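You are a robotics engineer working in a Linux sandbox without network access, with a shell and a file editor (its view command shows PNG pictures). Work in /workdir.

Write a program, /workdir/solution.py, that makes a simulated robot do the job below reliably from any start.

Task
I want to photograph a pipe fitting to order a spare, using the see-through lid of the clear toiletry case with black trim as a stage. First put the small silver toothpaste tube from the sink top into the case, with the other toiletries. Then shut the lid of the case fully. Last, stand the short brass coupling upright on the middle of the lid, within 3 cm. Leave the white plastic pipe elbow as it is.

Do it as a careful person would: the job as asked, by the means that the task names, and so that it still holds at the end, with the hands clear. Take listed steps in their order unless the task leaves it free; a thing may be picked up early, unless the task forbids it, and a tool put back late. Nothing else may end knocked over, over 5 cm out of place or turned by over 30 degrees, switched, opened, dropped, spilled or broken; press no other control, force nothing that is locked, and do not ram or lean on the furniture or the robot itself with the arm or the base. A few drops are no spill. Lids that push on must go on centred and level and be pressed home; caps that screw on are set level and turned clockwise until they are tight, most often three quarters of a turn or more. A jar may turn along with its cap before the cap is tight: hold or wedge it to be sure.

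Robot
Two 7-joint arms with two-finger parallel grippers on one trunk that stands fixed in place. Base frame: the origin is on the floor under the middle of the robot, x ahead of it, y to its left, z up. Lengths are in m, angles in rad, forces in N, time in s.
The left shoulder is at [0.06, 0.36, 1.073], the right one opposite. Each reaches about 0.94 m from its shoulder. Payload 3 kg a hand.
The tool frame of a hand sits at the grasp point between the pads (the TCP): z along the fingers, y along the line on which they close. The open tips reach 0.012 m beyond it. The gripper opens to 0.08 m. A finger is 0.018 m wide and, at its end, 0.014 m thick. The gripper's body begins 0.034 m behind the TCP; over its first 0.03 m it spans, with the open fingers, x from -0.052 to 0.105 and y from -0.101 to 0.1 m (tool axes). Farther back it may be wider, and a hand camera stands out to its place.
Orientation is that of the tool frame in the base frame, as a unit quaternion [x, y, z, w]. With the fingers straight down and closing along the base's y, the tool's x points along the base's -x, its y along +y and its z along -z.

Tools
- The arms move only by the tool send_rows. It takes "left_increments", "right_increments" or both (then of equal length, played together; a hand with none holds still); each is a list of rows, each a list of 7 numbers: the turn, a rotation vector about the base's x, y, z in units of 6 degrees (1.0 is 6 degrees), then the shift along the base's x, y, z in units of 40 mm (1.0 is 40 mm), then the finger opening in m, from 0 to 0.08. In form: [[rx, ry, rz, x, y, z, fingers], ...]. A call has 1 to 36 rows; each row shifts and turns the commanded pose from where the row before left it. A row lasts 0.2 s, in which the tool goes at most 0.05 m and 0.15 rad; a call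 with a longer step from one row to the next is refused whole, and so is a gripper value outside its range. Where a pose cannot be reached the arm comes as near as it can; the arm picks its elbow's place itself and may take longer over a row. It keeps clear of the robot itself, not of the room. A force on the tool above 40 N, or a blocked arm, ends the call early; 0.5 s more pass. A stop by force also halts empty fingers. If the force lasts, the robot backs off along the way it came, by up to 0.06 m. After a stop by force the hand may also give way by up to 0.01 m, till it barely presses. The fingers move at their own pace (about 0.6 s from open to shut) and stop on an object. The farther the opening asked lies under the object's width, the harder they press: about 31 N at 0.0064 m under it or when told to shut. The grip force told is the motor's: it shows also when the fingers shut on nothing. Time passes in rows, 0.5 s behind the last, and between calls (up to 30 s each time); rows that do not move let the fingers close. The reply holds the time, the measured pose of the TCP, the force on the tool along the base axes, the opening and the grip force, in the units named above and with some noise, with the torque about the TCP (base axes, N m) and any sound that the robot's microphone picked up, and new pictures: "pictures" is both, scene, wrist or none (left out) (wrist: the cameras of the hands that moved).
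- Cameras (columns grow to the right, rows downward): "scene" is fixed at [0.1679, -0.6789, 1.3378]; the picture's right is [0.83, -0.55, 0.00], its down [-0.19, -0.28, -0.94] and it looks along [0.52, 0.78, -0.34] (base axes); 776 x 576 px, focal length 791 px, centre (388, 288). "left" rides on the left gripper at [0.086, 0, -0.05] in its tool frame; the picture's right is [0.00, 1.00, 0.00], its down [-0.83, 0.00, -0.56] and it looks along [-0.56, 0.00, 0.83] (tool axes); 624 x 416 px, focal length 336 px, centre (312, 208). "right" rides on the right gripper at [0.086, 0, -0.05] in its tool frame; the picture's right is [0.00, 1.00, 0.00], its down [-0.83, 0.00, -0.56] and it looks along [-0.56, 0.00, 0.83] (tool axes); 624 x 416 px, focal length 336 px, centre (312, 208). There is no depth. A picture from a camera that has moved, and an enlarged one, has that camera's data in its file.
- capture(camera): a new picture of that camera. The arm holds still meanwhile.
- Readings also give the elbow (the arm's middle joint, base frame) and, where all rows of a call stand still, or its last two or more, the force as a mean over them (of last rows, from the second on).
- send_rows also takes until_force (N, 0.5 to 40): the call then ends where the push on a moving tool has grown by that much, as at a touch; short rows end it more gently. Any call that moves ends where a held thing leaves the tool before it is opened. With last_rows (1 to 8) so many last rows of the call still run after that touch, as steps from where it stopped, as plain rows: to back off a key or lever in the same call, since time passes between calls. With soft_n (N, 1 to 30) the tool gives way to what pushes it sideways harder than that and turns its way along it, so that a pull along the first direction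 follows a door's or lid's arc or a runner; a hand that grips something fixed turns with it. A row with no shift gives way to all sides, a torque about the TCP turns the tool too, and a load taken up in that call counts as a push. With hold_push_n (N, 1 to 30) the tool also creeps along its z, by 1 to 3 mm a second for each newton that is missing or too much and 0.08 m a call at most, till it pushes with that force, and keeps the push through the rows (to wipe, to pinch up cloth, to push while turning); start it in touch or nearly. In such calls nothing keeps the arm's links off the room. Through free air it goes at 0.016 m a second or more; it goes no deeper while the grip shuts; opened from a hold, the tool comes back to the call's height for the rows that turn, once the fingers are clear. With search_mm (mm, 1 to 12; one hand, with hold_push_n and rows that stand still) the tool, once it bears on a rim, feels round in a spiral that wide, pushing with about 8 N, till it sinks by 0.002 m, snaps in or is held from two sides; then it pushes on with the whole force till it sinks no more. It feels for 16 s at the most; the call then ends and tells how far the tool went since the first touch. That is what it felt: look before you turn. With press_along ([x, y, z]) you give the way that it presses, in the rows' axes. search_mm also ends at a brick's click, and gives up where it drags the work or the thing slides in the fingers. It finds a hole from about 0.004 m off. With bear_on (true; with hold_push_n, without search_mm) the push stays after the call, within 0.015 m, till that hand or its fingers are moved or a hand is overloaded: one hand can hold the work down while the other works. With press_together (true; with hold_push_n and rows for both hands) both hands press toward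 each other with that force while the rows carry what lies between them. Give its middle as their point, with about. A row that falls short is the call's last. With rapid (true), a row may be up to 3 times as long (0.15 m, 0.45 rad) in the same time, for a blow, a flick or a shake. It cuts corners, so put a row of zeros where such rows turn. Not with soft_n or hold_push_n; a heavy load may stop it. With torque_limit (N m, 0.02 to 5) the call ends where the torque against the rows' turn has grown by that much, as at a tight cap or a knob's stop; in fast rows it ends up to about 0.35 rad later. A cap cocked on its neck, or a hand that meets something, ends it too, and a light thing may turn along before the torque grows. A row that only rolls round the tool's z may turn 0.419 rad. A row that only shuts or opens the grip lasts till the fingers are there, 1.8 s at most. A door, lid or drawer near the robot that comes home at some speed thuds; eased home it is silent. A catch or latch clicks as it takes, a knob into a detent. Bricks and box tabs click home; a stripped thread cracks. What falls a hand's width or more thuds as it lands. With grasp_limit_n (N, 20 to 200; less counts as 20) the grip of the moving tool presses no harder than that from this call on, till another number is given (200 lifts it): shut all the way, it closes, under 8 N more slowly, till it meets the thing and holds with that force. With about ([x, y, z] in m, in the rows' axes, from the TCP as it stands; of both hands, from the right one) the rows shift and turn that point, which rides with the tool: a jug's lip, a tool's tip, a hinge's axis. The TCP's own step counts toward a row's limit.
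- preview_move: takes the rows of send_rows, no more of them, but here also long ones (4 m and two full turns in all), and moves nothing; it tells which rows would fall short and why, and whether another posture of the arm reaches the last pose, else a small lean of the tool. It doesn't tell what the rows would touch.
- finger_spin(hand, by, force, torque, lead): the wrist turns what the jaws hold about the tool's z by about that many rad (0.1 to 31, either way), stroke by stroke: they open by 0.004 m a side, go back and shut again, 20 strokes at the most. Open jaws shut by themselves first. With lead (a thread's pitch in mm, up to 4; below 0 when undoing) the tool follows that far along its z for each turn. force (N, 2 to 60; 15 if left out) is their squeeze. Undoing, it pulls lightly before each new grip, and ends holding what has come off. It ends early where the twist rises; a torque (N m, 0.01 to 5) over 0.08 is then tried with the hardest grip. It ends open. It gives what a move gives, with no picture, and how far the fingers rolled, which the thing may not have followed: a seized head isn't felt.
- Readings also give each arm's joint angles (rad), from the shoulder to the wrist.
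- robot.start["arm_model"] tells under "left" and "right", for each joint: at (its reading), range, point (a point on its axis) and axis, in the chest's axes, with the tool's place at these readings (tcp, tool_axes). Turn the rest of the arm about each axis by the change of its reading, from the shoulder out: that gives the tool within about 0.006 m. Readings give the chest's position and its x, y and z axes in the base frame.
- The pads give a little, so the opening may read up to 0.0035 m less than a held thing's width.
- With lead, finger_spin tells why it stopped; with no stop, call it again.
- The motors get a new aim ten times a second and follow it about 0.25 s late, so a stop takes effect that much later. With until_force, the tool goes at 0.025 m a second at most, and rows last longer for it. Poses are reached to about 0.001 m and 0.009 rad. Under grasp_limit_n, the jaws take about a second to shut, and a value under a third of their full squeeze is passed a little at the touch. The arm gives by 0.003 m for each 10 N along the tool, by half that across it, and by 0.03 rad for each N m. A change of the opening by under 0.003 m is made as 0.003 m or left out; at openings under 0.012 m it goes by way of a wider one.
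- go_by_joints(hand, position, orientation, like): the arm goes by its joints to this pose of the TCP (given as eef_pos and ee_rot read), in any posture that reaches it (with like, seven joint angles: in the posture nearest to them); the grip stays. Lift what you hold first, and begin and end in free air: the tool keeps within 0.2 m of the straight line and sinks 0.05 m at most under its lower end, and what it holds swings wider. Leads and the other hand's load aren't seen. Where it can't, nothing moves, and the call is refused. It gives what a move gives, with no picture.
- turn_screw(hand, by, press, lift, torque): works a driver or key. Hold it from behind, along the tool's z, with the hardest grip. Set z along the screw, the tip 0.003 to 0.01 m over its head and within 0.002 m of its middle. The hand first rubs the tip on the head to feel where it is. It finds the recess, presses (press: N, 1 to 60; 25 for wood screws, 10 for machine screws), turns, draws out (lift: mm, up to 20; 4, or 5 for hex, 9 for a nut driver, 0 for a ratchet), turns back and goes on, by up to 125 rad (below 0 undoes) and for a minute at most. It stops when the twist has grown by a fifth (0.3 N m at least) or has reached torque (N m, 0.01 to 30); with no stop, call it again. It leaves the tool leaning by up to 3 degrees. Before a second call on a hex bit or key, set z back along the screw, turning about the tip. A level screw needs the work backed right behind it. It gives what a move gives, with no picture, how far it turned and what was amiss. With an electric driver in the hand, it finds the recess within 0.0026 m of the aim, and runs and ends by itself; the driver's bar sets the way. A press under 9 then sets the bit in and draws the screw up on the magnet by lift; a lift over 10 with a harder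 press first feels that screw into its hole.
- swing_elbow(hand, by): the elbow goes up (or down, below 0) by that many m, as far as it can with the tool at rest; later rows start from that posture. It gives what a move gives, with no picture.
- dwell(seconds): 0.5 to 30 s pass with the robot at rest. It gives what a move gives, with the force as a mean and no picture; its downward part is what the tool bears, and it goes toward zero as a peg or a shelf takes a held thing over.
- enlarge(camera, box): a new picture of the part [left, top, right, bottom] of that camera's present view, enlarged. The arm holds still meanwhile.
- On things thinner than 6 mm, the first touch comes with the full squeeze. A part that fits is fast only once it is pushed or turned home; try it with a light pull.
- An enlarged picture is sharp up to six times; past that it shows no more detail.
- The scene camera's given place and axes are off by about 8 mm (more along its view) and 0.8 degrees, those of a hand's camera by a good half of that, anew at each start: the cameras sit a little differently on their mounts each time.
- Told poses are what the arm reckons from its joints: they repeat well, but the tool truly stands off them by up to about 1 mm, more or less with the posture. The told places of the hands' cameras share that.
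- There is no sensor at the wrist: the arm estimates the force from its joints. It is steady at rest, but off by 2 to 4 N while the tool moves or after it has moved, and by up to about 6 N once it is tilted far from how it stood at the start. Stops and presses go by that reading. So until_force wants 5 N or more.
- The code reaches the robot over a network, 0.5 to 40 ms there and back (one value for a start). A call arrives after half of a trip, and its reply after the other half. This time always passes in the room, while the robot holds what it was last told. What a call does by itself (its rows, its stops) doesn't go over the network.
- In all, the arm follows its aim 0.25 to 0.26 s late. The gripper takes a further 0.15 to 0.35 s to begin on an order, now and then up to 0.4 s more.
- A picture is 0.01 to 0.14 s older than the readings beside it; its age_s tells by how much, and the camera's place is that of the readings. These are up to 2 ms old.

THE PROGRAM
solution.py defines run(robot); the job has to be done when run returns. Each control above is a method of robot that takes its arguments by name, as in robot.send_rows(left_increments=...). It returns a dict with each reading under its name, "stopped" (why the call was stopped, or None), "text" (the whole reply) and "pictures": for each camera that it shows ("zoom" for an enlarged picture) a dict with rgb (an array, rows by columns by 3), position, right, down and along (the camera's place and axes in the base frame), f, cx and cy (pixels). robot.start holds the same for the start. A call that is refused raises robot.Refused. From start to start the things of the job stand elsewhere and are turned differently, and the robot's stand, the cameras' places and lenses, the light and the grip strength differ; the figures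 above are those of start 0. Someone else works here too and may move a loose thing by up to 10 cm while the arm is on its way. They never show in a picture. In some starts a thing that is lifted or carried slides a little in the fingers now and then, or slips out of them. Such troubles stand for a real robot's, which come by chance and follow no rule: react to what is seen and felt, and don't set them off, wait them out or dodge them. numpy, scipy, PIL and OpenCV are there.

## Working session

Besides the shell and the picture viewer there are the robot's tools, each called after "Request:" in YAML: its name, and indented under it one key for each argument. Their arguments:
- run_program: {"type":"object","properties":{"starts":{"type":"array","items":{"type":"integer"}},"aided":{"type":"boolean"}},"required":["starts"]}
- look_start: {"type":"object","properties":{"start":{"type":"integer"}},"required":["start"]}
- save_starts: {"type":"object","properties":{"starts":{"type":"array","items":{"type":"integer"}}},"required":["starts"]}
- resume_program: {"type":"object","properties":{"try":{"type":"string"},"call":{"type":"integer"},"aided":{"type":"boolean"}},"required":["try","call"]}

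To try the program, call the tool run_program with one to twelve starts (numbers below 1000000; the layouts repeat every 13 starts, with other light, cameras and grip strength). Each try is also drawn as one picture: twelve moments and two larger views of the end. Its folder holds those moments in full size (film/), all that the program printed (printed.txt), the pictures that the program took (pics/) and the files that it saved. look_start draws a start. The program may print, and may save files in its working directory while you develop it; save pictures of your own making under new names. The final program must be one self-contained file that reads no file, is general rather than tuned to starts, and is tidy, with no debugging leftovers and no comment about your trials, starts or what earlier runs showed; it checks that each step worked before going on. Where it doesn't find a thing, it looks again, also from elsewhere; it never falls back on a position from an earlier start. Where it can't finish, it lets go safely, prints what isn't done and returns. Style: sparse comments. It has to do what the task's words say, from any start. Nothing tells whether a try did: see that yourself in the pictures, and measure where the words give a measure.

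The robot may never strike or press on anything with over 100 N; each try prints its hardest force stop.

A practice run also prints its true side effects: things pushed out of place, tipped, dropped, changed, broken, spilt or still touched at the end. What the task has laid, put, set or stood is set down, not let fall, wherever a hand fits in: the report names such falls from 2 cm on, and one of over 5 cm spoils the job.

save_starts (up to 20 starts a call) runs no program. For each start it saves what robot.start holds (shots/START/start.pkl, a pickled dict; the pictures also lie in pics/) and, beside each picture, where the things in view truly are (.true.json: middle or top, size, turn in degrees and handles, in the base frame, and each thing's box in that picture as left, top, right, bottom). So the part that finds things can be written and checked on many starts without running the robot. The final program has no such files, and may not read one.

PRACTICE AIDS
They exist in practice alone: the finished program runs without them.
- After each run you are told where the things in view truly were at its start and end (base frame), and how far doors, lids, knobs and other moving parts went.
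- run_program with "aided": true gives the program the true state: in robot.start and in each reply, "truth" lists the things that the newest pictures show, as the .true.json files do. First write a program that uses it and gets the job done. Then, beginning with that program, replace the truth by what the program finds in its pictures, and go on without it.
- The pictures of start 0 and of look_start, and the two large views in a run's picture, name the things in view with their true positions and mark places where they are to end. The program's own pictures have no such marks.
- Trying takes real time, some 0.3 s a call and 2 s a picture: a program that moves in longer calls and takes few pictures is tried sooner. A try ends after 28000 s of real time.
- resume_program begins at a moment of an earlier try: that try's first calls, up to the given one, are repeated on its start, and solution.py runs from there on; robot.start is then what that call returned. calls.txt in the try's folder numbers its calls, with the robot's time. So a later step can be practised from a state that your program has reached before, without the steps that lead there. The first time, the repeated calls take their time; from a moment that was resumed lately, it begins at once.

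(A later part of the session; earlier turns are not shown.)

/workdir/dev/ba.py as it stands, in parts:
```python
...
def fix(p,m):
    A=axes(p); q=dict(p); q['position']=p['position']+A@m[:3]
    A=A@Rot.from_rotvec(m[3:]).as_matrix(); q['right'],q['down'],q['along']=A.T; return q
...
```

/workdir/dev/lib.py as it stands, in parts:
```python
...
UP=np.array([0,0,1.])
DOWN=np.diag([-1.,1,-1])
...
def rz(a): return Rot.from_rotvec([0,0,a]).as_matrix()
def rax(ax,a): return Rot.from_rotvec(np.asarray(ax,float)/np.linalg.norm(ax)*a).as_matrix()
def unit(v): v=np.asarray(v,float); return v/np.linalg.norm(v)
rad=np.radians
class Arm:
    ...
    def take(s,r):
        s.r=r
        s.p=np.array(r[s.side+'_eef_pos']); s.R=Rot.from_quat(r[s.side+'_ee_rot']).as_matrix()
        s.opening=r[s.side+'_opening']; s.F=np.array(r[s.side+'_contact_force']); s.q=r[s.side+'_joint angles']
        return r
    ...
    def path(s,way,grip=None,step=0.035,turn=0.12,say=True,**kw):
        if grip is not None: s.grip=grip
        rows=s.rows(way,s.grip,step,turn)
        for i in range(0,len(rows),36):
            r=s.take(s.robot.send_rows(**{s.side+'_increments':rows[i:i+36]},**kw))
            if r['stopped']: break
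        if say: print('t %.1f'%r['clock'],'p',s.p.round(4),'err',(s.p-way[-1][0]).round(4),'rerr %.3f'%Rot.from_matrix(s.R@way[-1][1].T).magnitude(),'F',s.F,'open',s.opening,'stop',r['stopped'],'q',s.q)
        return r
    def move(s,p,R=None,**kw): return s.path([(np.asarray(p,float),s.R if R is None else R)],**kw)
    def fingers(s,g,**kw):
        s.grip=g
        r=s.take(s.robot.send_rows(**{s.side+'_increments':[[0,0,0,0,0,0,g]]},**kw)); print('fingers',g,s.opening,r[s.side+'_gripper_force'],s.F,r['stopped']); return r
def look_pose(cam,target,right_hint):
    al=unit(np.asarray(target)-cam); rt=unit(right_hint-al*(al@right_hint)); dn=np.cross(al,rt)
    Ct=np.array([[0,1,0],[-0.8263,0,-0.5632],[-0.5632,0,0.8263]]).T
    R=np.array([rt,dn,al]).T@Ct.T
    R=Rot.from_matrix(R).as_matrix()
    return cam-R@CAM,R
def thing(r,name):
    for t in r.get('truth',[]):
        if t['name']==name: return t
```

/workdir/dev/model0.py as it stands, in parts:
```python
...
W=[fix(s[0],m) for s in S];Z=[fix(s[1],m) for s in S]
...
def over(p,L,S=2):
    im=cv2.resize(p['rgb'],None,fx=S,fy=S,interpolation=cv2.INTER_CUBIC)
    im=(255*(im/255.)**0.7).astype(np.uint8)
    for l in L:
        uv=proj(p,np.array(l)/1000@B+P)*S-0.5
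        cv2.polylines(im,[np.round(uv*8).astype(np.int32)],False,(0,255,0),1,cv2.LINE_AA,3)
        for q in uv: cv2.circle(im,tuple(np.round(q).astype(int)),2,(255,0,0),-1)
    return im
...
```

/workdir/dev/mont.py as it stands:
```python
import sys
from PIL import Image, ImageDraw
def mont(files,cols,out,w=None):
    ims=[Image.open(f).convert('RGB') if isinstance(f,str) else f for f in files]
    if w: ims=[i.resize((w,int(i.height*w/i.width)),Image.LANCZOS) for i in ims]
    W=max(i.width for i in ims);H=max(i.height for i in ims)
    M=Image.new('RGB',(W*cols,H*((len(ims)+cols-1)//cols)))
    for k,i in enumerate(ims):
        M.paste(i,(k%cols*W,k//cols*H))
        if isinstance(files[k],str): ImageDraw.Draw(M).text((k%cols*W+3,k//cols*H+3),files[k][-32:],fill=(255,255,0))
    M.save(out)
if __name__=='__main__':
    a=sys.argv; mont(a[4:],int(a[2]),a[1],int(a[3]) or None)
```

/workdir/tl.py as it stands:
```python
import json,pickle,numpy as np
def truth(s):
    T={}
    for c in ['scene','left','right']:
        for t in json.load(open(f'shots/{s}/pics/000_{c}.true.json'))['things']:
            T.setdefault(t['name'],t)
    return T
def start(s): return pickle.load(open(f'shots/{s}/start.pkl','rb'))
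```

View /tmp/a.png

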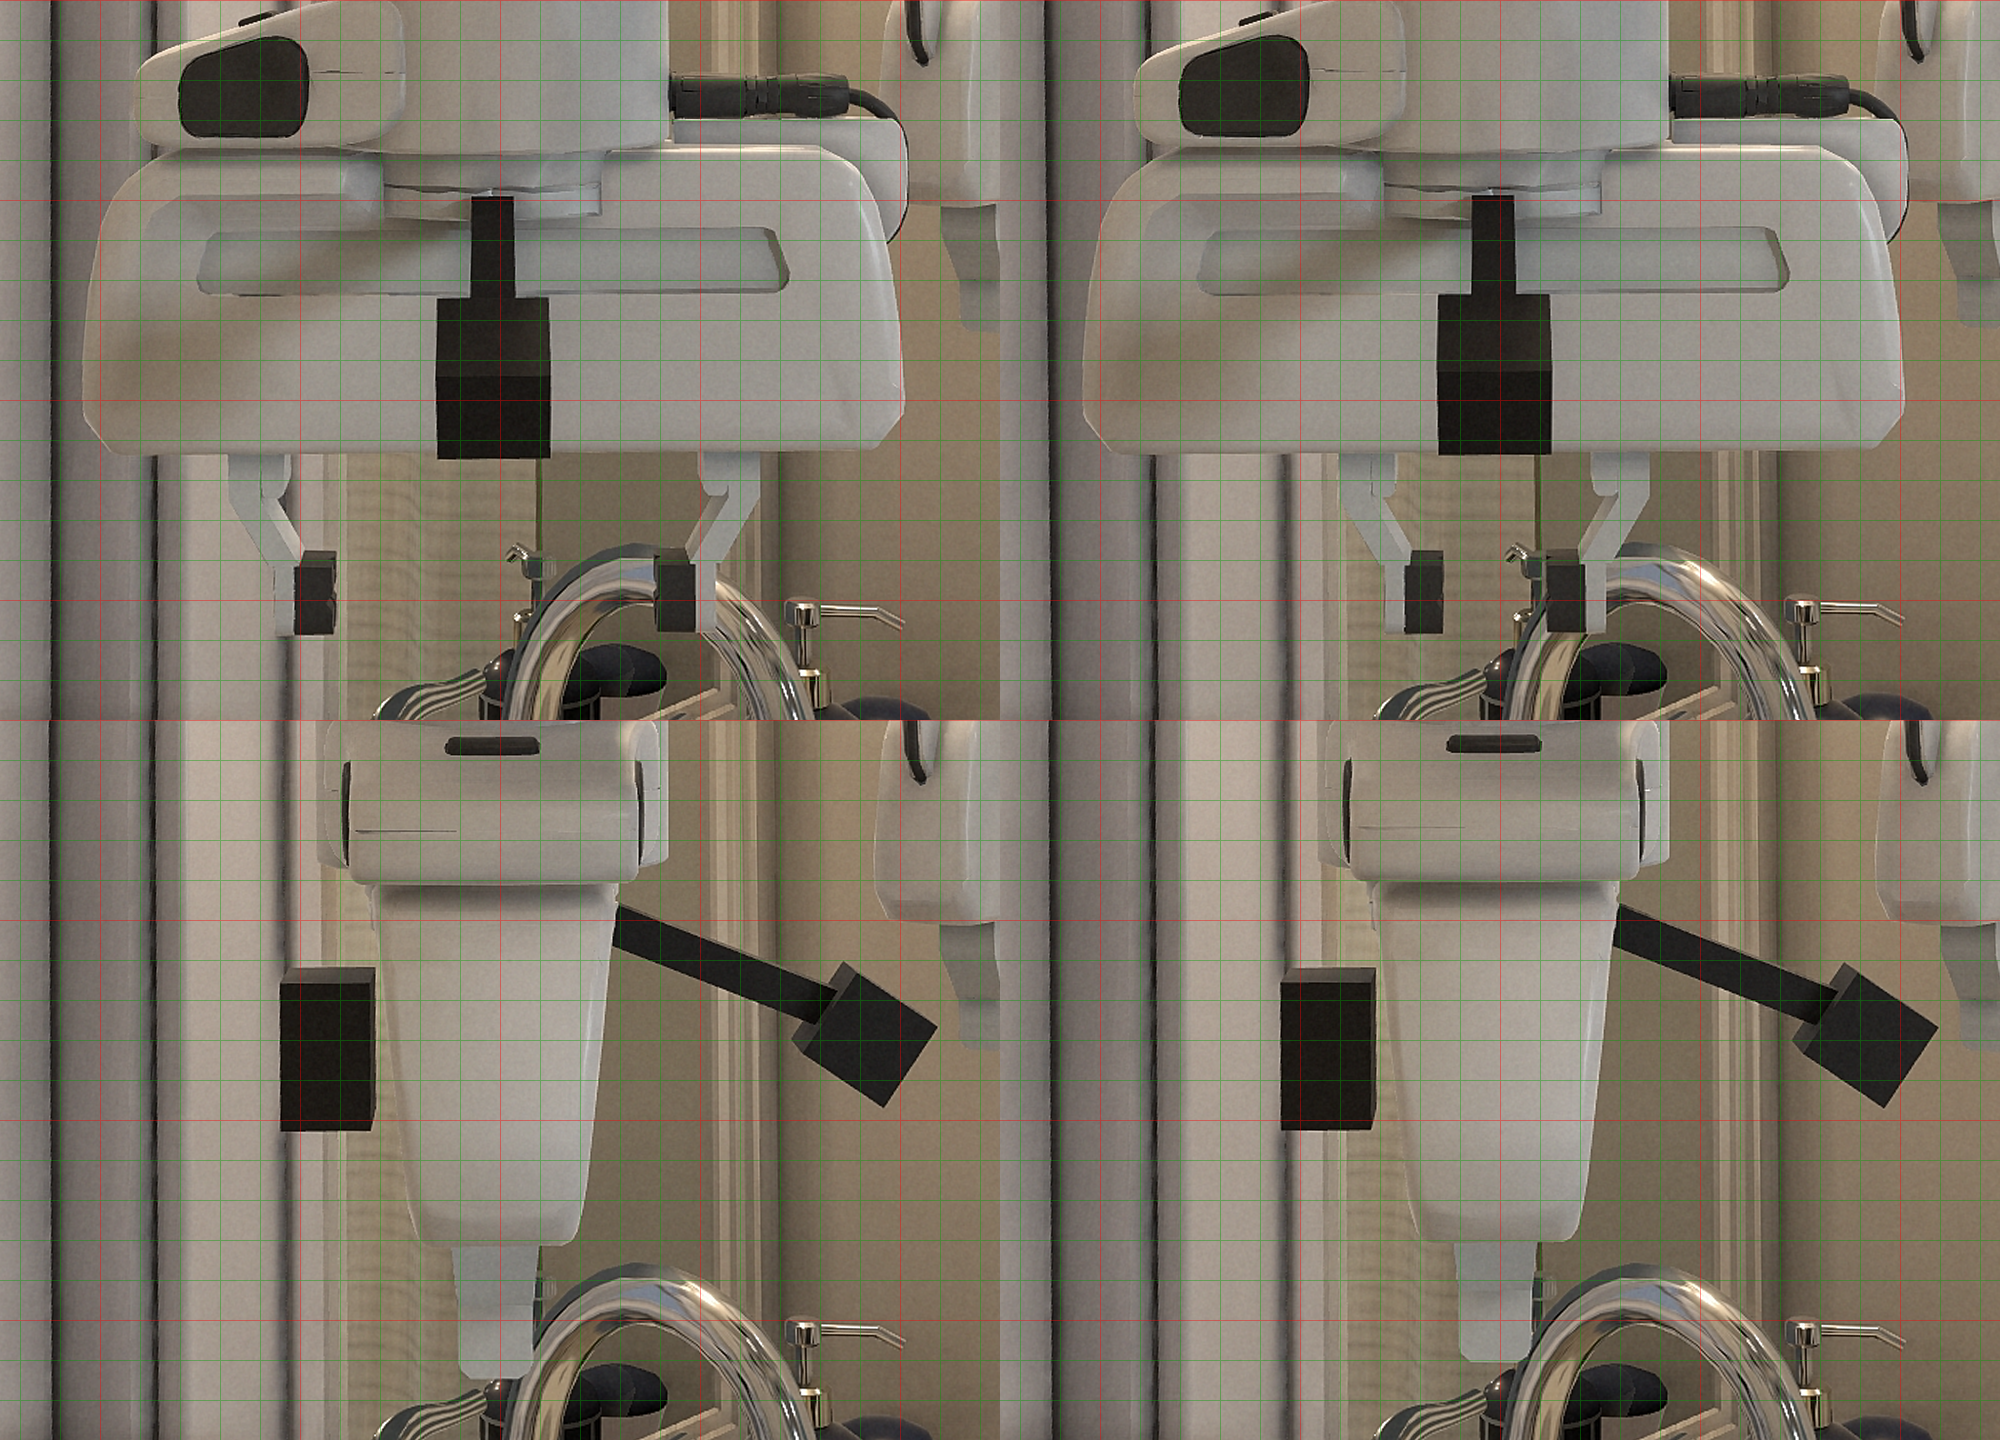

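```bash
cd /workdir; cat > /tmp/t.py <<'E'
import sys;sys.path.insert(0,'dev')
from model0 import *
from mont import mont
def wl(*pts): return (np.array(pts)-P)@B.T*1000
L=[wl((0.872,0.10,0.972),(0.872,-0.6,0.972)),wl((0.885,0.10,0.98),(0.885,-0.6,0.98)),wl((0.93,0.10,0.98),(0.93,-0.6,0.98)),wl((0.92,0.08,0.98),(0.92,0.08,1.3)),wl((0.92,0.0,0.98),(0.92,0.0,1.3)),
 wl((0.41,-0.13,0.844),(0.9,-0.13,0.844)),wl((0.41,-0.13,0.844),(0.41,0.52,0.844),(0.9,0.52,0.844)),
 wl((0.73,-0.02,0.844),(0.48,-0.02,0.844),(0.48,0.43,0.844),(0.73,0.43,0.844)),wl((0.76,-0.13,0.86),(0.76,0.5,0.86)),
 wl((0.832,0.206,0.86),(0.832,0.206,1.02),(0.815,0.206,1.06),(0.775,0.206,1.08),(0.735,0.206,1.06),(0.72,0.206,1.02))]
ims=[Image.fromarray(over(W[i],L,1)).rotate(180) for i in (0,1,2,4,5,6,7,8)]
import tl
d=tl.start(0); ims.append(Image.fromarray(over(fix(d['pictures']['right'],m),L,1)).rotate(180))
mont(ims,3,'/tmp/a.png')
E
PYTHONPATH=. python3 /tmp/t.py
```

```text
Traceback (most recent call last):
  File "/tmp/t.py", line 2, in <module>
    from model0 import *
  File "/workdir/dev/model0.py", line 2, in <module>
    from ba import *
  File "/workdir/dev/ba.py", line 1, in <module>
    import numpy as np, cv2, pickle, json
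ModuleNotFoundError: No module named 'cv2'
```

View /tmp/a.png

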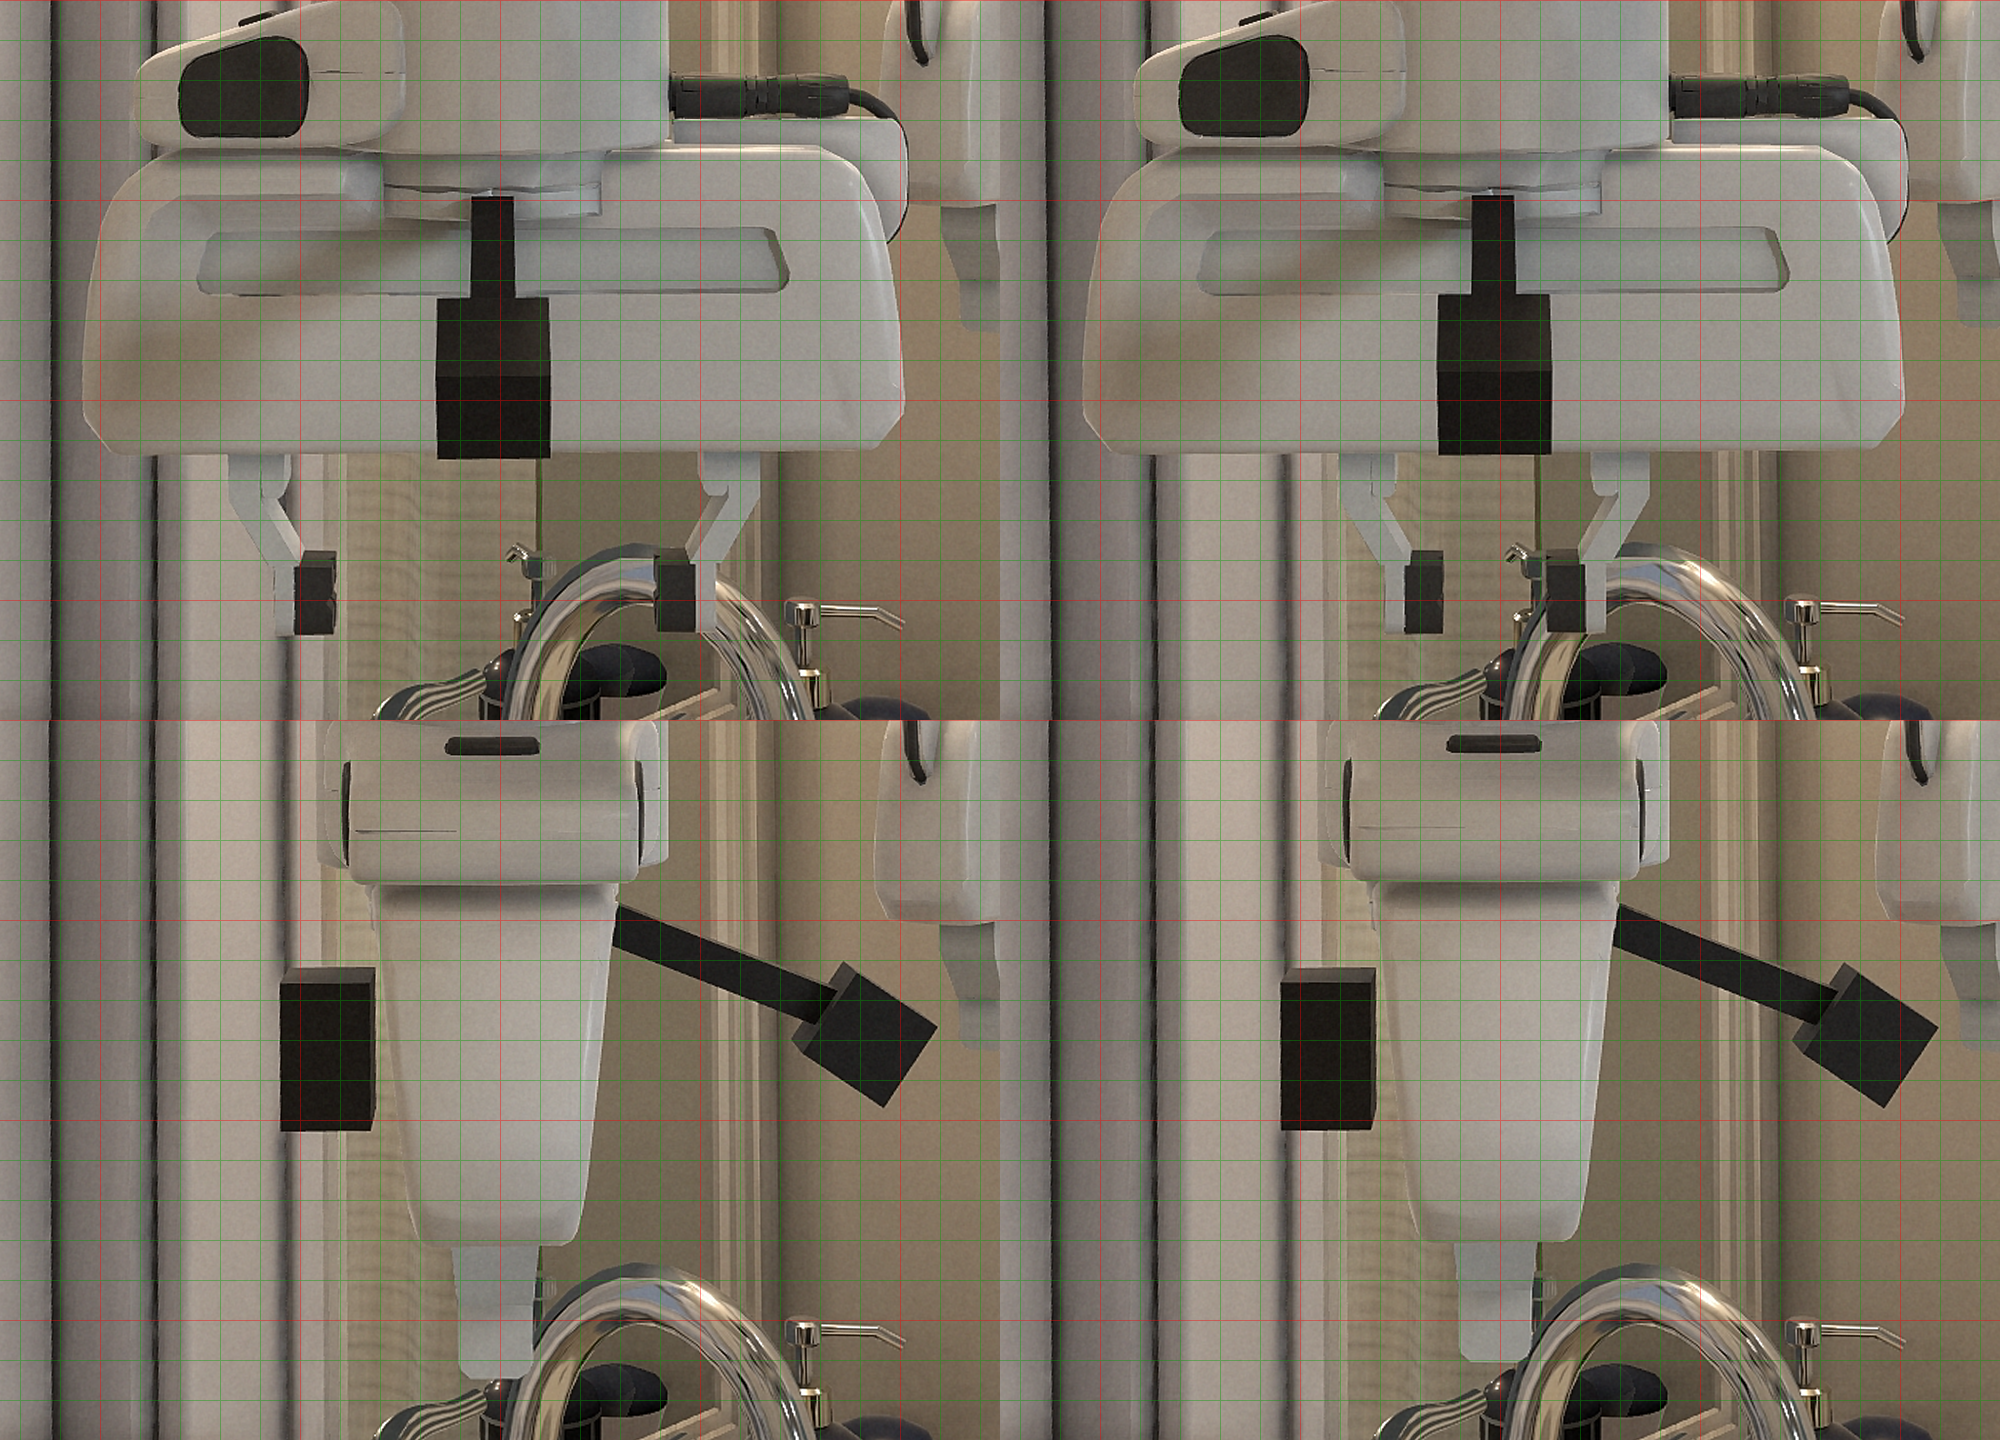

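```bash
cd /workdir; mv tl.py dev/; rm /tmp/a.png; python3 /tmp/t.py
```

```text
(no output)
```

View /tmp/a.png

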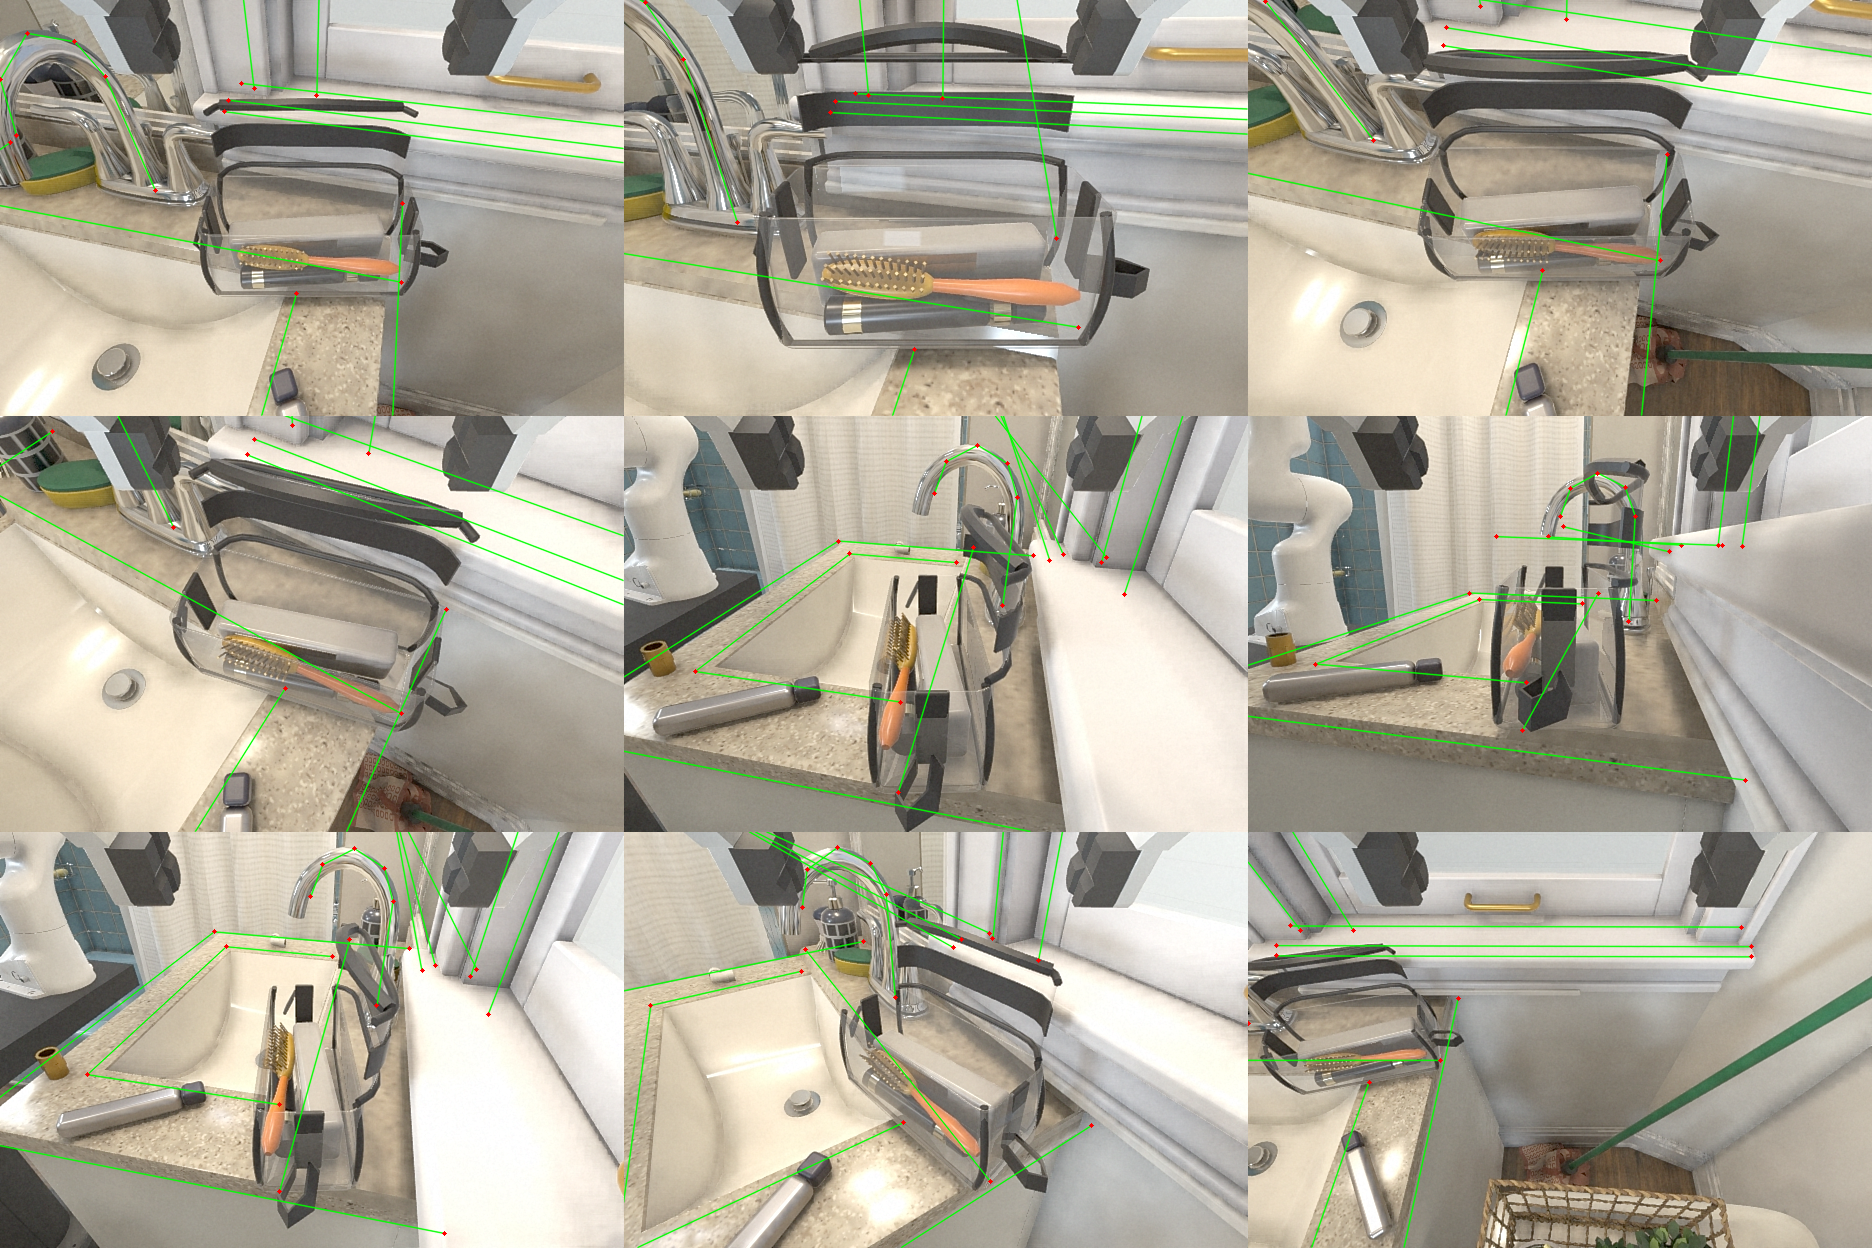

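```bash
cd /workdir; cat > dev/geo.py <<'E'
import numpy as np
from scipy.spatial import ConvexHull
from scipy.spatial.transform import Rotation as Rot
def hull(pts):
    e=ConvexHull(np.array(pts,float)).equations; return np.unique(e.round(4),axis=0)
def box(x0,x1,y0,y1,z0,z1): return [(x,y,z) for x in(x0,x1) for y in(y0,y1) for z in(z0,z1)]
def hand(op):
    H=[hull([(sx*x,sy*y,z) for x,y,z in[(18,95,-34),(21,101,-43),(29,98,-90),(32,85,-110)] for sx in(1,-1) for sy in(1,-1)]),
       hull(box(-52,-28,-16,16,-86,-48)),hull([(x,y,z) for x,z in[(93,-48),(107,-69),(85,-85),(70,-64)] for y in(-14,14)]),
       hull([(x,y,z) for x,z in[(28,-101),(28,-88),(80,-80),(78,-70)] for y in(-6,6)]),hull(box(-45,45,-90,90,-230,-108))]
    for s in(1,-1):
        H.append(hull([(sx*x,s*(op/2+y),z) for x,y,z in[(9,0,12),(9,14.5,12),(9,0,-8),(10.5,26.5,-22),(10.5,26.5,-34),(10.5,10,-34)] for sx in(1,-1)]))
    return H
def sd(H,X): return np.min([(X@e[:,:3].T+e[:,3]).max(1) for e in H],axis=0)
def lid(a,vv,h,ang=92.3):
    t=np.radians(ang); return np.stack(np.broadcast_arrays(-a*np.cos(t)+h*np.sin(t),vv,a*np.sin(t)+h*np.cos(t)),-1).reshape(-1,3)
def lidpts(ang=92.3):
    vs=np.linspace(-93,93,48); hs=np.interp(abs(vs),[0,35,62,78,93],[24,24,22,16,0])
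    L=[lid(a,vs,hs,ang) for a in np.linspace(0,72,10)]
    L+=[lid(a,vs,0*vs,ang) for a in (71,)]
    vs=np.linspace(-78,78,40)
    for da,dh in[(4,0),(0,-5),(-4,0),(0,5),(4,-5)]:
        L.append(lid(np.interp(abs(vs),[0,20,40,60,78],[83,82,80,77,73])+da,vs,np.interp(abs(vs),[0,20,40,60,78],[-8,-6,-1,8,18])+dh,ang))
    return np.vstack(L)
def body():
    L=[]
    for z in(-2,-12,-25,-40,-60,-90):
        w=np.interp(-z,[0,50],[0,6])
        for o in(-2,2):
            vs=np.linspace(-94,94,48);us=np.linspace(-68,2,18)
            L+=[np.c_[0*vs-67.5-w+o,vs,0*vs+z],np.c_[0*vs+1.5+w+o,vs,0*vs+z],np.c_[us,0*us-95-w+o,0*us+z],np.c_[us,0*us+95+w+o,0*us+z]]
    return np.vstack(L)
P=np.array([0.794,-0.021,0.957]);v=np.array([-0.222,0.975,0]);u=np.cross(v,[0,0,1]);B=np.array([u,v,[0,0,1]])
def room():
    ys=np.linspace(-0.35,0.13,70);L=[]
    for x,z in[(0.857,0.97),(0.857,0.985),(0.875,0.985),(0.9,0.985)]: L.append(np.c_[0*ys+x,ys,0*ys+z])
    zs=np.linspace(0.98,1.3,30)
    for x,y in[(0.885,0.03),(0.885,0.08),(0.885,0.13),(0.93,-0.02),(0.93,-0.08),(0.93,-0.14),(0.9,-0.18),(0.9,-0.24)]: L.append(np.c_[0*zs+x,0*zs+y,zs])
    t=np.linspace(-0.5,np.pi,25); L.append(np.c_[0.765-0.07*np.cos(t),0*t+0.19,1.02+0.075*np.sin(t)])
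    t=np.linspace(0,1,10);L.append(np.c_[0*t+0.826,0.095+0.06*t,0*t+0.97])
    return (np.vstack(L)-P)@B.T*1000
def contents():
    g=np.array([(a,b) for a in np.linspace(-16,16,6) for b in np.linspace(-80,80,28)]);c,s=np.cos(0.087),np.sin(0.087)
    A=np.c_[-26+g[:,0]*c-g[:,1]*s,4+g[:,0]*s+g[:,1]*c,0*g[:,0]-43]
    g=np.array([(a,b) for a in np.linspace(-68,-52,4) for b in np.linspace(10,70,12)])
    return np.vstack([A,np.c_[g,-45+(g[:,1]-10)*0.2]])
E
cat > dev/opt1.py <<'E'
import sys;sys.path.insert(0,'dev')
from geo import *
from scipy.optimize import minimize
LID,BODY,ROOM,CONT=lidpts(),body(),room(),contents()
OBS=np.vstack([LID,BODY,ROOM,CONT]);H=hand(33);TB=[hull(box(-72.5,72.5,-13,13,-11,11))]
def pose(x,camside,beta,s):
    # tube frame: x toward far (low) end ; yaw, dip, roll
    yaw,dip,roll=np.radians(x[3:6])
    T=Rot.from_euler('ZYX',[np.pi/2+yaw,dip,roll]).as_matrix()   # x~+v, z up
    z=T@[np.sin(beta),0,-np.cos(beta)]; xx=T@[np.cos(beta),0,np.sin(beta)]*camside
    R=np.array([xx,np.cross(z,xx),z]).T
    tcp=x[:3]+T@[-s,0,3+4*np.sin(beta)]
    return T,R,tcp
def cons(x,a,m):
    T,R,tcp=pose(x,*a)
    dh=sd(H,(OBS-tcp)@R)-m
    dt=sd(TB,(np.vstack([LID,BODY])-x[:3])@T)-m
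    dc=sd(TB,(CONT-x[:3])@T)
    cs=np.array(box(-72.5,72.5,-13,13,-11,11))@T.T+x[:3]
    k=lambda d:np.sort(d)[:8]
    n=len(LID);n2=n+len(BODY)
    return np.r_[k(dh[:n]),k(dh[n:n2]),k(dh[n2:]),k(dt),cs[:,2]+43,cs[:,1]+93-m,93-m-cs[:,1],cs[:,0]+66,-cs[:,0]]
if __name__=='__main__':
  rng=np.random.default_rng(0)
  for camside in(1,-1):
   for beta in(0,20,35,45):
    for s in (0,35,55):
     a=(camside,np.radians(beta),s);best=None
     for k in range(8):
        x0=np.array([-33,rng.uniform(-15,15),20,rng.uniform(-10,10),rng.uniform(0,25),rng.uniform(-70,-20)])
        r=minimize(lambda x:x[2],x0,method='SLSQP',constraints={'type':'ineq','fun':lambda x:cons(x,a,4)},options={'maxiter':60,'eps':1e-2})
        if cons(r.x,a,4).min()>-0.3 and(best is None or r.x[2]<best[2]): best=r.x
     if best is not None: print(camside,beta,s,'fall %.0f'%(best[2]+32),best.round(0),'toolz',pose(best,*a)[1][:,2].round(2),'tcp',pose(best,*a)[2].round(0),flush=True)
E
time python3 dev/opt1.py
```

```text
1 0 0 fall 52 [-24. -15.  20.   6.  -3. -48.] toolz [ 0.73  0.11 -0.67] tcp [-27. -16.  22.]
1 0 35 fall 37 [-30.  17.   5.  12.  27. -46.] toolz [ 0.77 -0.15 -0.62] tcp [-26. -13.  23.]
1 0 55 fall 32 [-33.   9.   0.  15.  22. -49.] toolz [ 0.8  -0.05 -0.6 ] tcp [-22. -40.  23.]
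1 20 0 fall 51 [-23. -15.  19.  -5.   9. -49.] toolz [ 0.73  0.18 -0.66] tcp [-26. -14.  22.]
1 20 35 fall 35 [-33. -14.   3.  15.  25. -46.] toolz [ 0.65  0.21 -0.73] tcp [-28. -45.  20.]
1 20 55 fall 29 [-32.  -4.  -3.  13.  20. -47.] toolz [ 0.65  0.26 -0.72] tcp [-23. -54.  19.]
1 35 0 fall 53 [-25.   1.  21.   2.  29. -56.] toolz [ 0.67  0.3  -0.68] tcp [-29.   2.  23.]
1 35 35 fall 34 [-23. -16.   2.   4.  24. -50.] toolz [ 0.61  0.35 -0.71] tcp [-25. -47.  19.]
1 35 55 fall 28 [-22. -14.  -4.  -1.  19. -41.] toolz [ 0.55  0.33 -0.77] tcp [-27. -65.  18.]
1 45 0 fall 54 [-27.  -6.  22.  -7.  19. -55.] toolz [ 0.64  0.47 -0.61] tcp [-32.  -4.  25.]
1 45 35 fall 34 [-33. -19.   2.  15.  24. -52.] toolz [ 0.42  0.59 -0.68] tcp [-29. -49.  20.]
1 45 55 fall 29 [-22.  -5.  -3.   1.  19. -47.] toolz [ 0.51  0.51 -0.69] tcp [-26. -55.  19.]
-1 0 0 fall 52 [-24.  15.  20.  -6.   3. -48.] toolz [ 0.73 -0.11 -0.67] tcp [-27.  16.  22.]
-1 0 35 fall 37 [-33.   3.   5.  15.  27. -46.] toolz [ 0.77 -0.12 -0.62] tcp [-27. -27.  23.]
-1 0 55 fall 32 [-33. -11.   0.  14.  22. -49.] toolz [ 0.79 -0.06 -0.61] tcp [-23. -61.  23.]
-1 20 0 fall 51 [-23. -15.  19.  -5.   9. -49.] toolz [ 0.73  0.18 -0.66] tcp [-26. -14.  22.]
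-1 20 35 fall 36 [-29.   1.   4.   7.  26. -49.] toolz [ 0.7   0.12 -0.71] tcp [-28. -29.  22.]
-1 20 55 fall 30 [-22.  -7.  -2.   3.  20. -48.] toolz [ 0.7   0.13 -0.71] tcp [-23. -57.  20.]
-1 35 0 fall 52 [-25. -11.  20.  -6.  17. -52.] toolz [ 0.68  0.34 -0.65] tcp [-29. -10.  23.]
-1 35 35 fall 35 [-23. -10.   3.  -2.  25. -50.] toolz [ 0.63  0.28 -0.72] tcp [-27. -40.  21.]
-1 35 55 fall 28 [-22.  -8.  -4.   3.  19. -45.] toolz [ 0.56  0.39 -0.73] tcp [-24. -59.  17.]
-1 45 0 fall 53 [-33. -16.  21. -10.  21. -47.] toolz [ 0.59  0.4  -0.7 ] tcp [-37. -14.  25.]
-1 45 35 fall 35 [-23. -14.   3.  -3.  25. -48.] toolz [ 0.55  0.41 -0.73] tcp [-30. -44.  21.]
-1 45 55 fall 29 [-23.  -1.  -3.  -1.  19. -46.] toolz [ 0.52  0.49 -0.7 ] tcp [-28. -52.  19.]
real	4m32.676s
user	4m8.699s
sys	0m22.014s
```

```bash
cd /workdir; cat >> dev/lib.py <<'E'
def split(R):
    z=R[:,2]; ax=np.cross(-UP,z); n=np.linalg.norm(ax)
    tilt=ax/n*np.arctan2(n,-z[2]) if n>1e-9 else np.zeros(3)
    Y=Rot.from_rotvec(-tilt).as_matrix()@R@DOWN
    return tilt,(np.arctan2(Y[1,0],Y[0,0])+rad(120))%(2*np.pi)-rad(120)
def join(tilt,yaw): return Rot.from_rotvec(tilt).as_matrix()@rz(yaw)@DOWN
def rows2(s,way,grip,step,turn):
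    rows=[];p,R=s.p,s.R
    for p2,R2 in way:
        (t0,y0),(t1,y1)=split(R),split(R2); d=np.asarray(p2)-p
        n=max(1,int(np.ceil(max(np.linalg.norm(d)/step,np.hypot(np.linalg.norm(t1-t0),y1-y0)/turn))))
        for k in range(1,n+1):
            Rk=join(t0+(t1-t0)*k/n,y0+(y1-y0)*k/n)
            rows.append([*(Rot.from_matrix(Rk@R.T).as_rotvec()/rad(6)),*(d/n/0.04),grip]); R=Rk
        p=np.asarray(p2)
    return [[float(x) for x in r] for r in rows]
Arm.rows=rows2
E
cat > dev/e3.py <<'E'
def snap(robot,arm,tag):
    r=robot.send_rows(right_increments=[[0,0,0,0,0,0,arm.grip]],pictures='both'); arm.take(r)
    print('##',tag,'call text:',[l for l in r['text'].split('\n') if 'sound' in l or 'heard' in l])
    for n in ['travel toothpaste','clear toiletry case','clear toiletry case lid','brass coupling']:
        t=thing(r,n)
        if t: print('   ',n,{k:t[k] for k in('centre','yaw','tilt','now','pivot') if k in t})
    return r
def frame(r):
    lid=thing(r,'clear toiletry case lid')
    P=np.array(lid['pivot']); v=unit(lid['axis']); u=np.cross(v,UP)
    return P,np.array([u,v,UP]).T
def run(robot):
    P,B=frame(robot.start); C=lambda *a: P+B@np.array(a)/1000
    arm=Arm(robot,'right')
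    t=thing(robot.start,'travel toothpaste'); c=np.array(t['centre']); d=rz(rad(t['yaw']))[:,0]
    cap_far=d@B[:,0]>0
    far=d if cap_far else -d
    s=0.055 if cap_far else 0.061
    beta=rad(15); y=np.cross(UP,far)
    R=rax(y,-beta)@rz(np.arctan2(far[1],far[0]))@DOWN
    g=c-far*s+UP*0.005
    print('toolz',R[:,2],'far',far)
    r=arm.move(g+UP*0.10,R,grip=0.055); r=snap(robot,arm,'above')
    pv=robot.preview_move(right_increments=[[0,0,0,0,0,-2,0.05],[0,0,0,12,0,0,0.05]]); print(pv)
    t=thing(r,'travel toothpaste'); print('moved',np.array(t['centre'])-c)
    arm.move(g,step=0.02); snap(robot,arm,'at')
    arm.fingers(0.0)
    T0=np.array([far,y,UP]).T
    Rrel=T0.T@arm.R; prel=T0.T@(arm.p-c)
    arm.move(g+UP*0.03,step=0.015); snap(robot,arm,'lifted')
    T=B@Rot.from_euler('ZYX',[np.pi/2+rad(3),rad(21),rad(-48)]).as_matrix()
    Rr=T@Rrel; pr=C(-24,-57,23)
    print('release',pr,Rr[:,2],np.degrees(split(Rr)[1]),'tube centre',B.T@(pr-T@prel-P))
    arm.path([(np.r_[g[:2],P[2]+0.07],R),(pr+B@[-0.12,0,0.09],Rr),(pr+B@[-0.03,0,0.07],Rr)]); snap(robot,arm,'pre')
    arm.move(pr+B@[-0.005,0,0.012],step=0.015); snap(robot,arm,'near')
    arm.move(pr,step=0.004,until_force=5); snap(robot,arm,'in')
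    arm.fingers(arm.opening+0.008); snap(robot,arm,'open')
    arm.move(arm.p+B@[-0.03,0,0.05],step=0.015); snap(robot,arm,'out')
    p,R=look_pose(C(-220,0,200),C(-30,0,0),B[:,1])
    arm.move(p,R,grip=0.08); snap(robot,arm,'look')
E
cat dev/lib.py dev/e3.py > solution.py
```

```text
(no output)
```

Request:
run_program:
  starts: [0]
  aided: true

```text
start 0: the program ran to its end; ended at 30 s after 20 calls; force stops 0; side effects: none; picture: runs/004_start0/film.png
truly, at the start (base frame, m): travel toothpaste middle [0.582, -0.067, 0.855], turned 33.0 degrees; clear toiletry case middle [0.765, -0.048, 0.907], turned -77.0 degrees; clear toiletry case lid middle [0.804, -0.016, 0.993], turned to 92.3 degrees (shut 0.0, open 95.0); brass coupling middle [0.446, -0.029, 0.861], turned -170.0 degrees; bathroom window middle [0.956, -0.233, 1.246], slid to 0.0 (shut 0.0, open 0.46); sink cold tap middle [0.832, 0.146, 0.927], turned to 0.0 degrees (shut 0.0, open 80.0); soap dispenser pump middle [0.806, 0.412, 1.002], slid to -0.0 (shut 0.0, open 0.014); sink hot tap middle [0.832, 0.265, 0.927], turned to 0.0 degrees (shut 0.0, open 80.0); pop-up rod middle [0.858, 0.206, 0.926], slid to -0.0 (shut 0.0, open 0.03); small hairbrush middle [0.737, -0.043, 0.9], turned -78.0 degrees; toothbrush case middle [0.768, -0.023, 0.889], turned -72.0 degrees; travel spray middle [0.738, -0.034, 0.876], turned -73.0 degrees; oval sponge middle [0.823, 0.331, 0.877]; soap dispenser middle [0.814, 0.407, 0.919], turned -125.0 degrees
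truly, at the end (base frame, m): travel toothpaste middle [0.767, -0.043, 0.925], turned 96.0 degrees; clear toiletry case middle [0.768, -0.048, 0.907], turned -76.0 degrees; clear toiletry case lid middle [0.808, -0.015, 0.992], turned to 95.0 degrees (shut 0.0, open 95.0); brass coupling middle [0.446, -0.029, 0.861], turned -170.0 degrees; small hairbrush middle [0.739, -0.043, 0.9], turned -76.0 degrees; toothbrush case middle [0.77, -0.023, 0.889], turned -72.0 degrees; travel spray middle [0.74, -0.035, 0.876], turned -72.0 degrees; sink cold tap middle [0.832, 0.146, 0.927], turned to 0.0 degrees (shut 0.0, open 80.0); bathroom window middle [0.956, -0.233, 1.246], slid to 0.0 (shut 0.0, open 0.46); pop-up rod middle [0.858, 0.206, 0.926], slid to -0.0 (shut 0.0, open 0.03); soap dispenser pump middle [0.806, 0.412, 1.002], slid to -0.0 (shut 0.0, open 0.014); sink hot tap middle [0.832, 0.265, 0.927], turned to 0.0 degrees (shut 0.0, open 80.0); artificial cactus middle [0.476, -0.296, 0.872], turned -94.0 degrees; oval sponge middle [0.823, 0.331, 0.877]; soap dispenser middle [0.814, 0.407, 0.919], turned -125.0 degrees
truly, parts that move: clear toiletry case lid turns from 0 (shut) to 95 (open) degrees: 92.3 at the start, 92.3 to 95 on the way, 95 at the end; bathroom window slides from 0 (shut) to 460 (open) mm: 0 at the start, 0 to 0 on the way, 0 at the end; sink cold tap turns from 0 (shut) to 80 (open) degrees: 0 at the start, 0 to 0 on the way, 0 at the end; soap dispenser pump slides from 0 (shut) to 14 (open) mm: -0 at the start, -0 to -0 on the way, -0 at the end; sink hot tap turns from 0 (shut) to 80 (open) degrees: 0 at the start, 0 to 0 on the way, 0 at the end; pop-up rod slides from 0 (shut) to 30 (open) mm: -0 at the start, -0 to -0 on the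 way, -0 at the end; pop-up stopper slides from 0 (shut) to 12 (open) mm: 0 at the start, 0 to 0 on the way, 0 at the end; right vanity door turns from 0 (shut) to 105 (open) degrees: 0 at the start, 0 to 0 on the way, 0 at the end
pen 0.0259 stop None q [0.276, 0.567, 0.019, 1.766, -0.737, 0.014, -1.101]
## near call text: []
    travel toothpaste {'centre': [0.769, -0.035, 0.97], 'yaw': 106.0, 'tilt': 51}
    clear toiletry case {'centre': [0.765, -0.048, 0.907], 'yaw': -77.0, 'tilt': 0}
    clear toiletry case lid {'centre': [0.804, -0.016, 0.993], 'now': 92.3, 'pivot': [0.794, -0.021, 0.957]}
    brass coupling {'centre': [0.446, -0.029, 0.861], 'yaw': -170.0, 'tilt': 0}
t 20.3 p [ 0.7823 -0.0817  0.9807] err [-0.0009  0.0002  0.0007] rerr 0.003 F [0.4 0.  3. ] open 0.0259 stop None q [0.293, 0.599, -0.003, 1.745, -0.744, -0.002, -1.087]
## in call text: []
    travel toothpaste {'centre': [0.773, -0.034, 0.958], 'yaw': 106.0, 'tilt': 51}
    clear toiletry case {'centre': [0.765, -0.048, 0.907], 'yaw': -77.0, 'tilt': 0}
    clear toiletry case lid {'centre': [0.806, -0.016, 0.992], 'now': 95.0, 'pivot': [0.794, -0.021, 0.957]}
    brass coupling {'centre': [0.446, -0.029, 0.861], 'yaw': -170.0, 'tilt': 0}
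fingers 0.0339 0.0339 0.1 [0.8 0.3 2.6] None
## open call text: []
    travel toothpaste {'centre': [0.767, -0.043, 0.925], 'yaw': 96.0, 'tilt': 0}
    clear toiletry case {'centre': [0.768, -0.048, 0.907], 'yaw': -76.0, 'tilt': 0}
    clear toiletry case lid {'centre': [0.808, -0.015, 0.992], 'now': 95.0, 'pivot': [0.796, -0.02, 0.957]}
    brass coupling {'centre': [0.446, -0.029, 0.861], 'yaw': -170.0, 'tilt': 0}
t 24.5 p [ 0.7539 -0.0887  1.0289] err [ 0.0006 -0.0003 -0.0006] rerr 0.000 F [1.5 0.7 1.3] open 0.0339 stop None q [0.239, 0.438, 0.068, 1.874, -0.724, 0.044, -1.122]
## out call text: []
    travel toothpaste {'centre': [0.767, -0.043, 0.925], 'yaw': 96.0, 'tilt': 0}
    clear toiletry case {'centre': [0.768, -0.048, 0.907], 'yaw': -76.0, 'tilt': 0}
    clear toiletry case lid {'centre': [0.808, -0.015, 0.992], 'now': 95.0, 'pivot': [0.796, -0.02, 0.957]}
    brass coupling {'centre': [0.446, -0.029, 0.861], 'yaw': -170.0, 'tilt': 0}
t 29.2 p [ 0.6703 -0.0494  1.1218] err [ 0.0002 -0.0003  0.0003] rerr 0.013 F [0.2 0.5 1.1] open 0.08 stop None q [0.372, 0.314, 0.129, 1.562, -0.101, 1.119, 0.316]
## look call text: []
    travel toothpaste {'centre': [0.767, -0.043, 0.925], 'yaw': 96.0, 'tilt': 0}
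    clear toiletry case {'centre': [0.768, -0.048, 0.907], 'yaw': -76.0, 'tilt': 0}
    clear toiletry case lid {'centre': [0.808, -0.015, 0.992], 'now': 95.0, 'pivot': [0.796, -0.02, 0.957]}
    brass coupling {'centre': [0.446, -0.029, 0.861], 'yaw': -170.0, 'tilt': 0}
```

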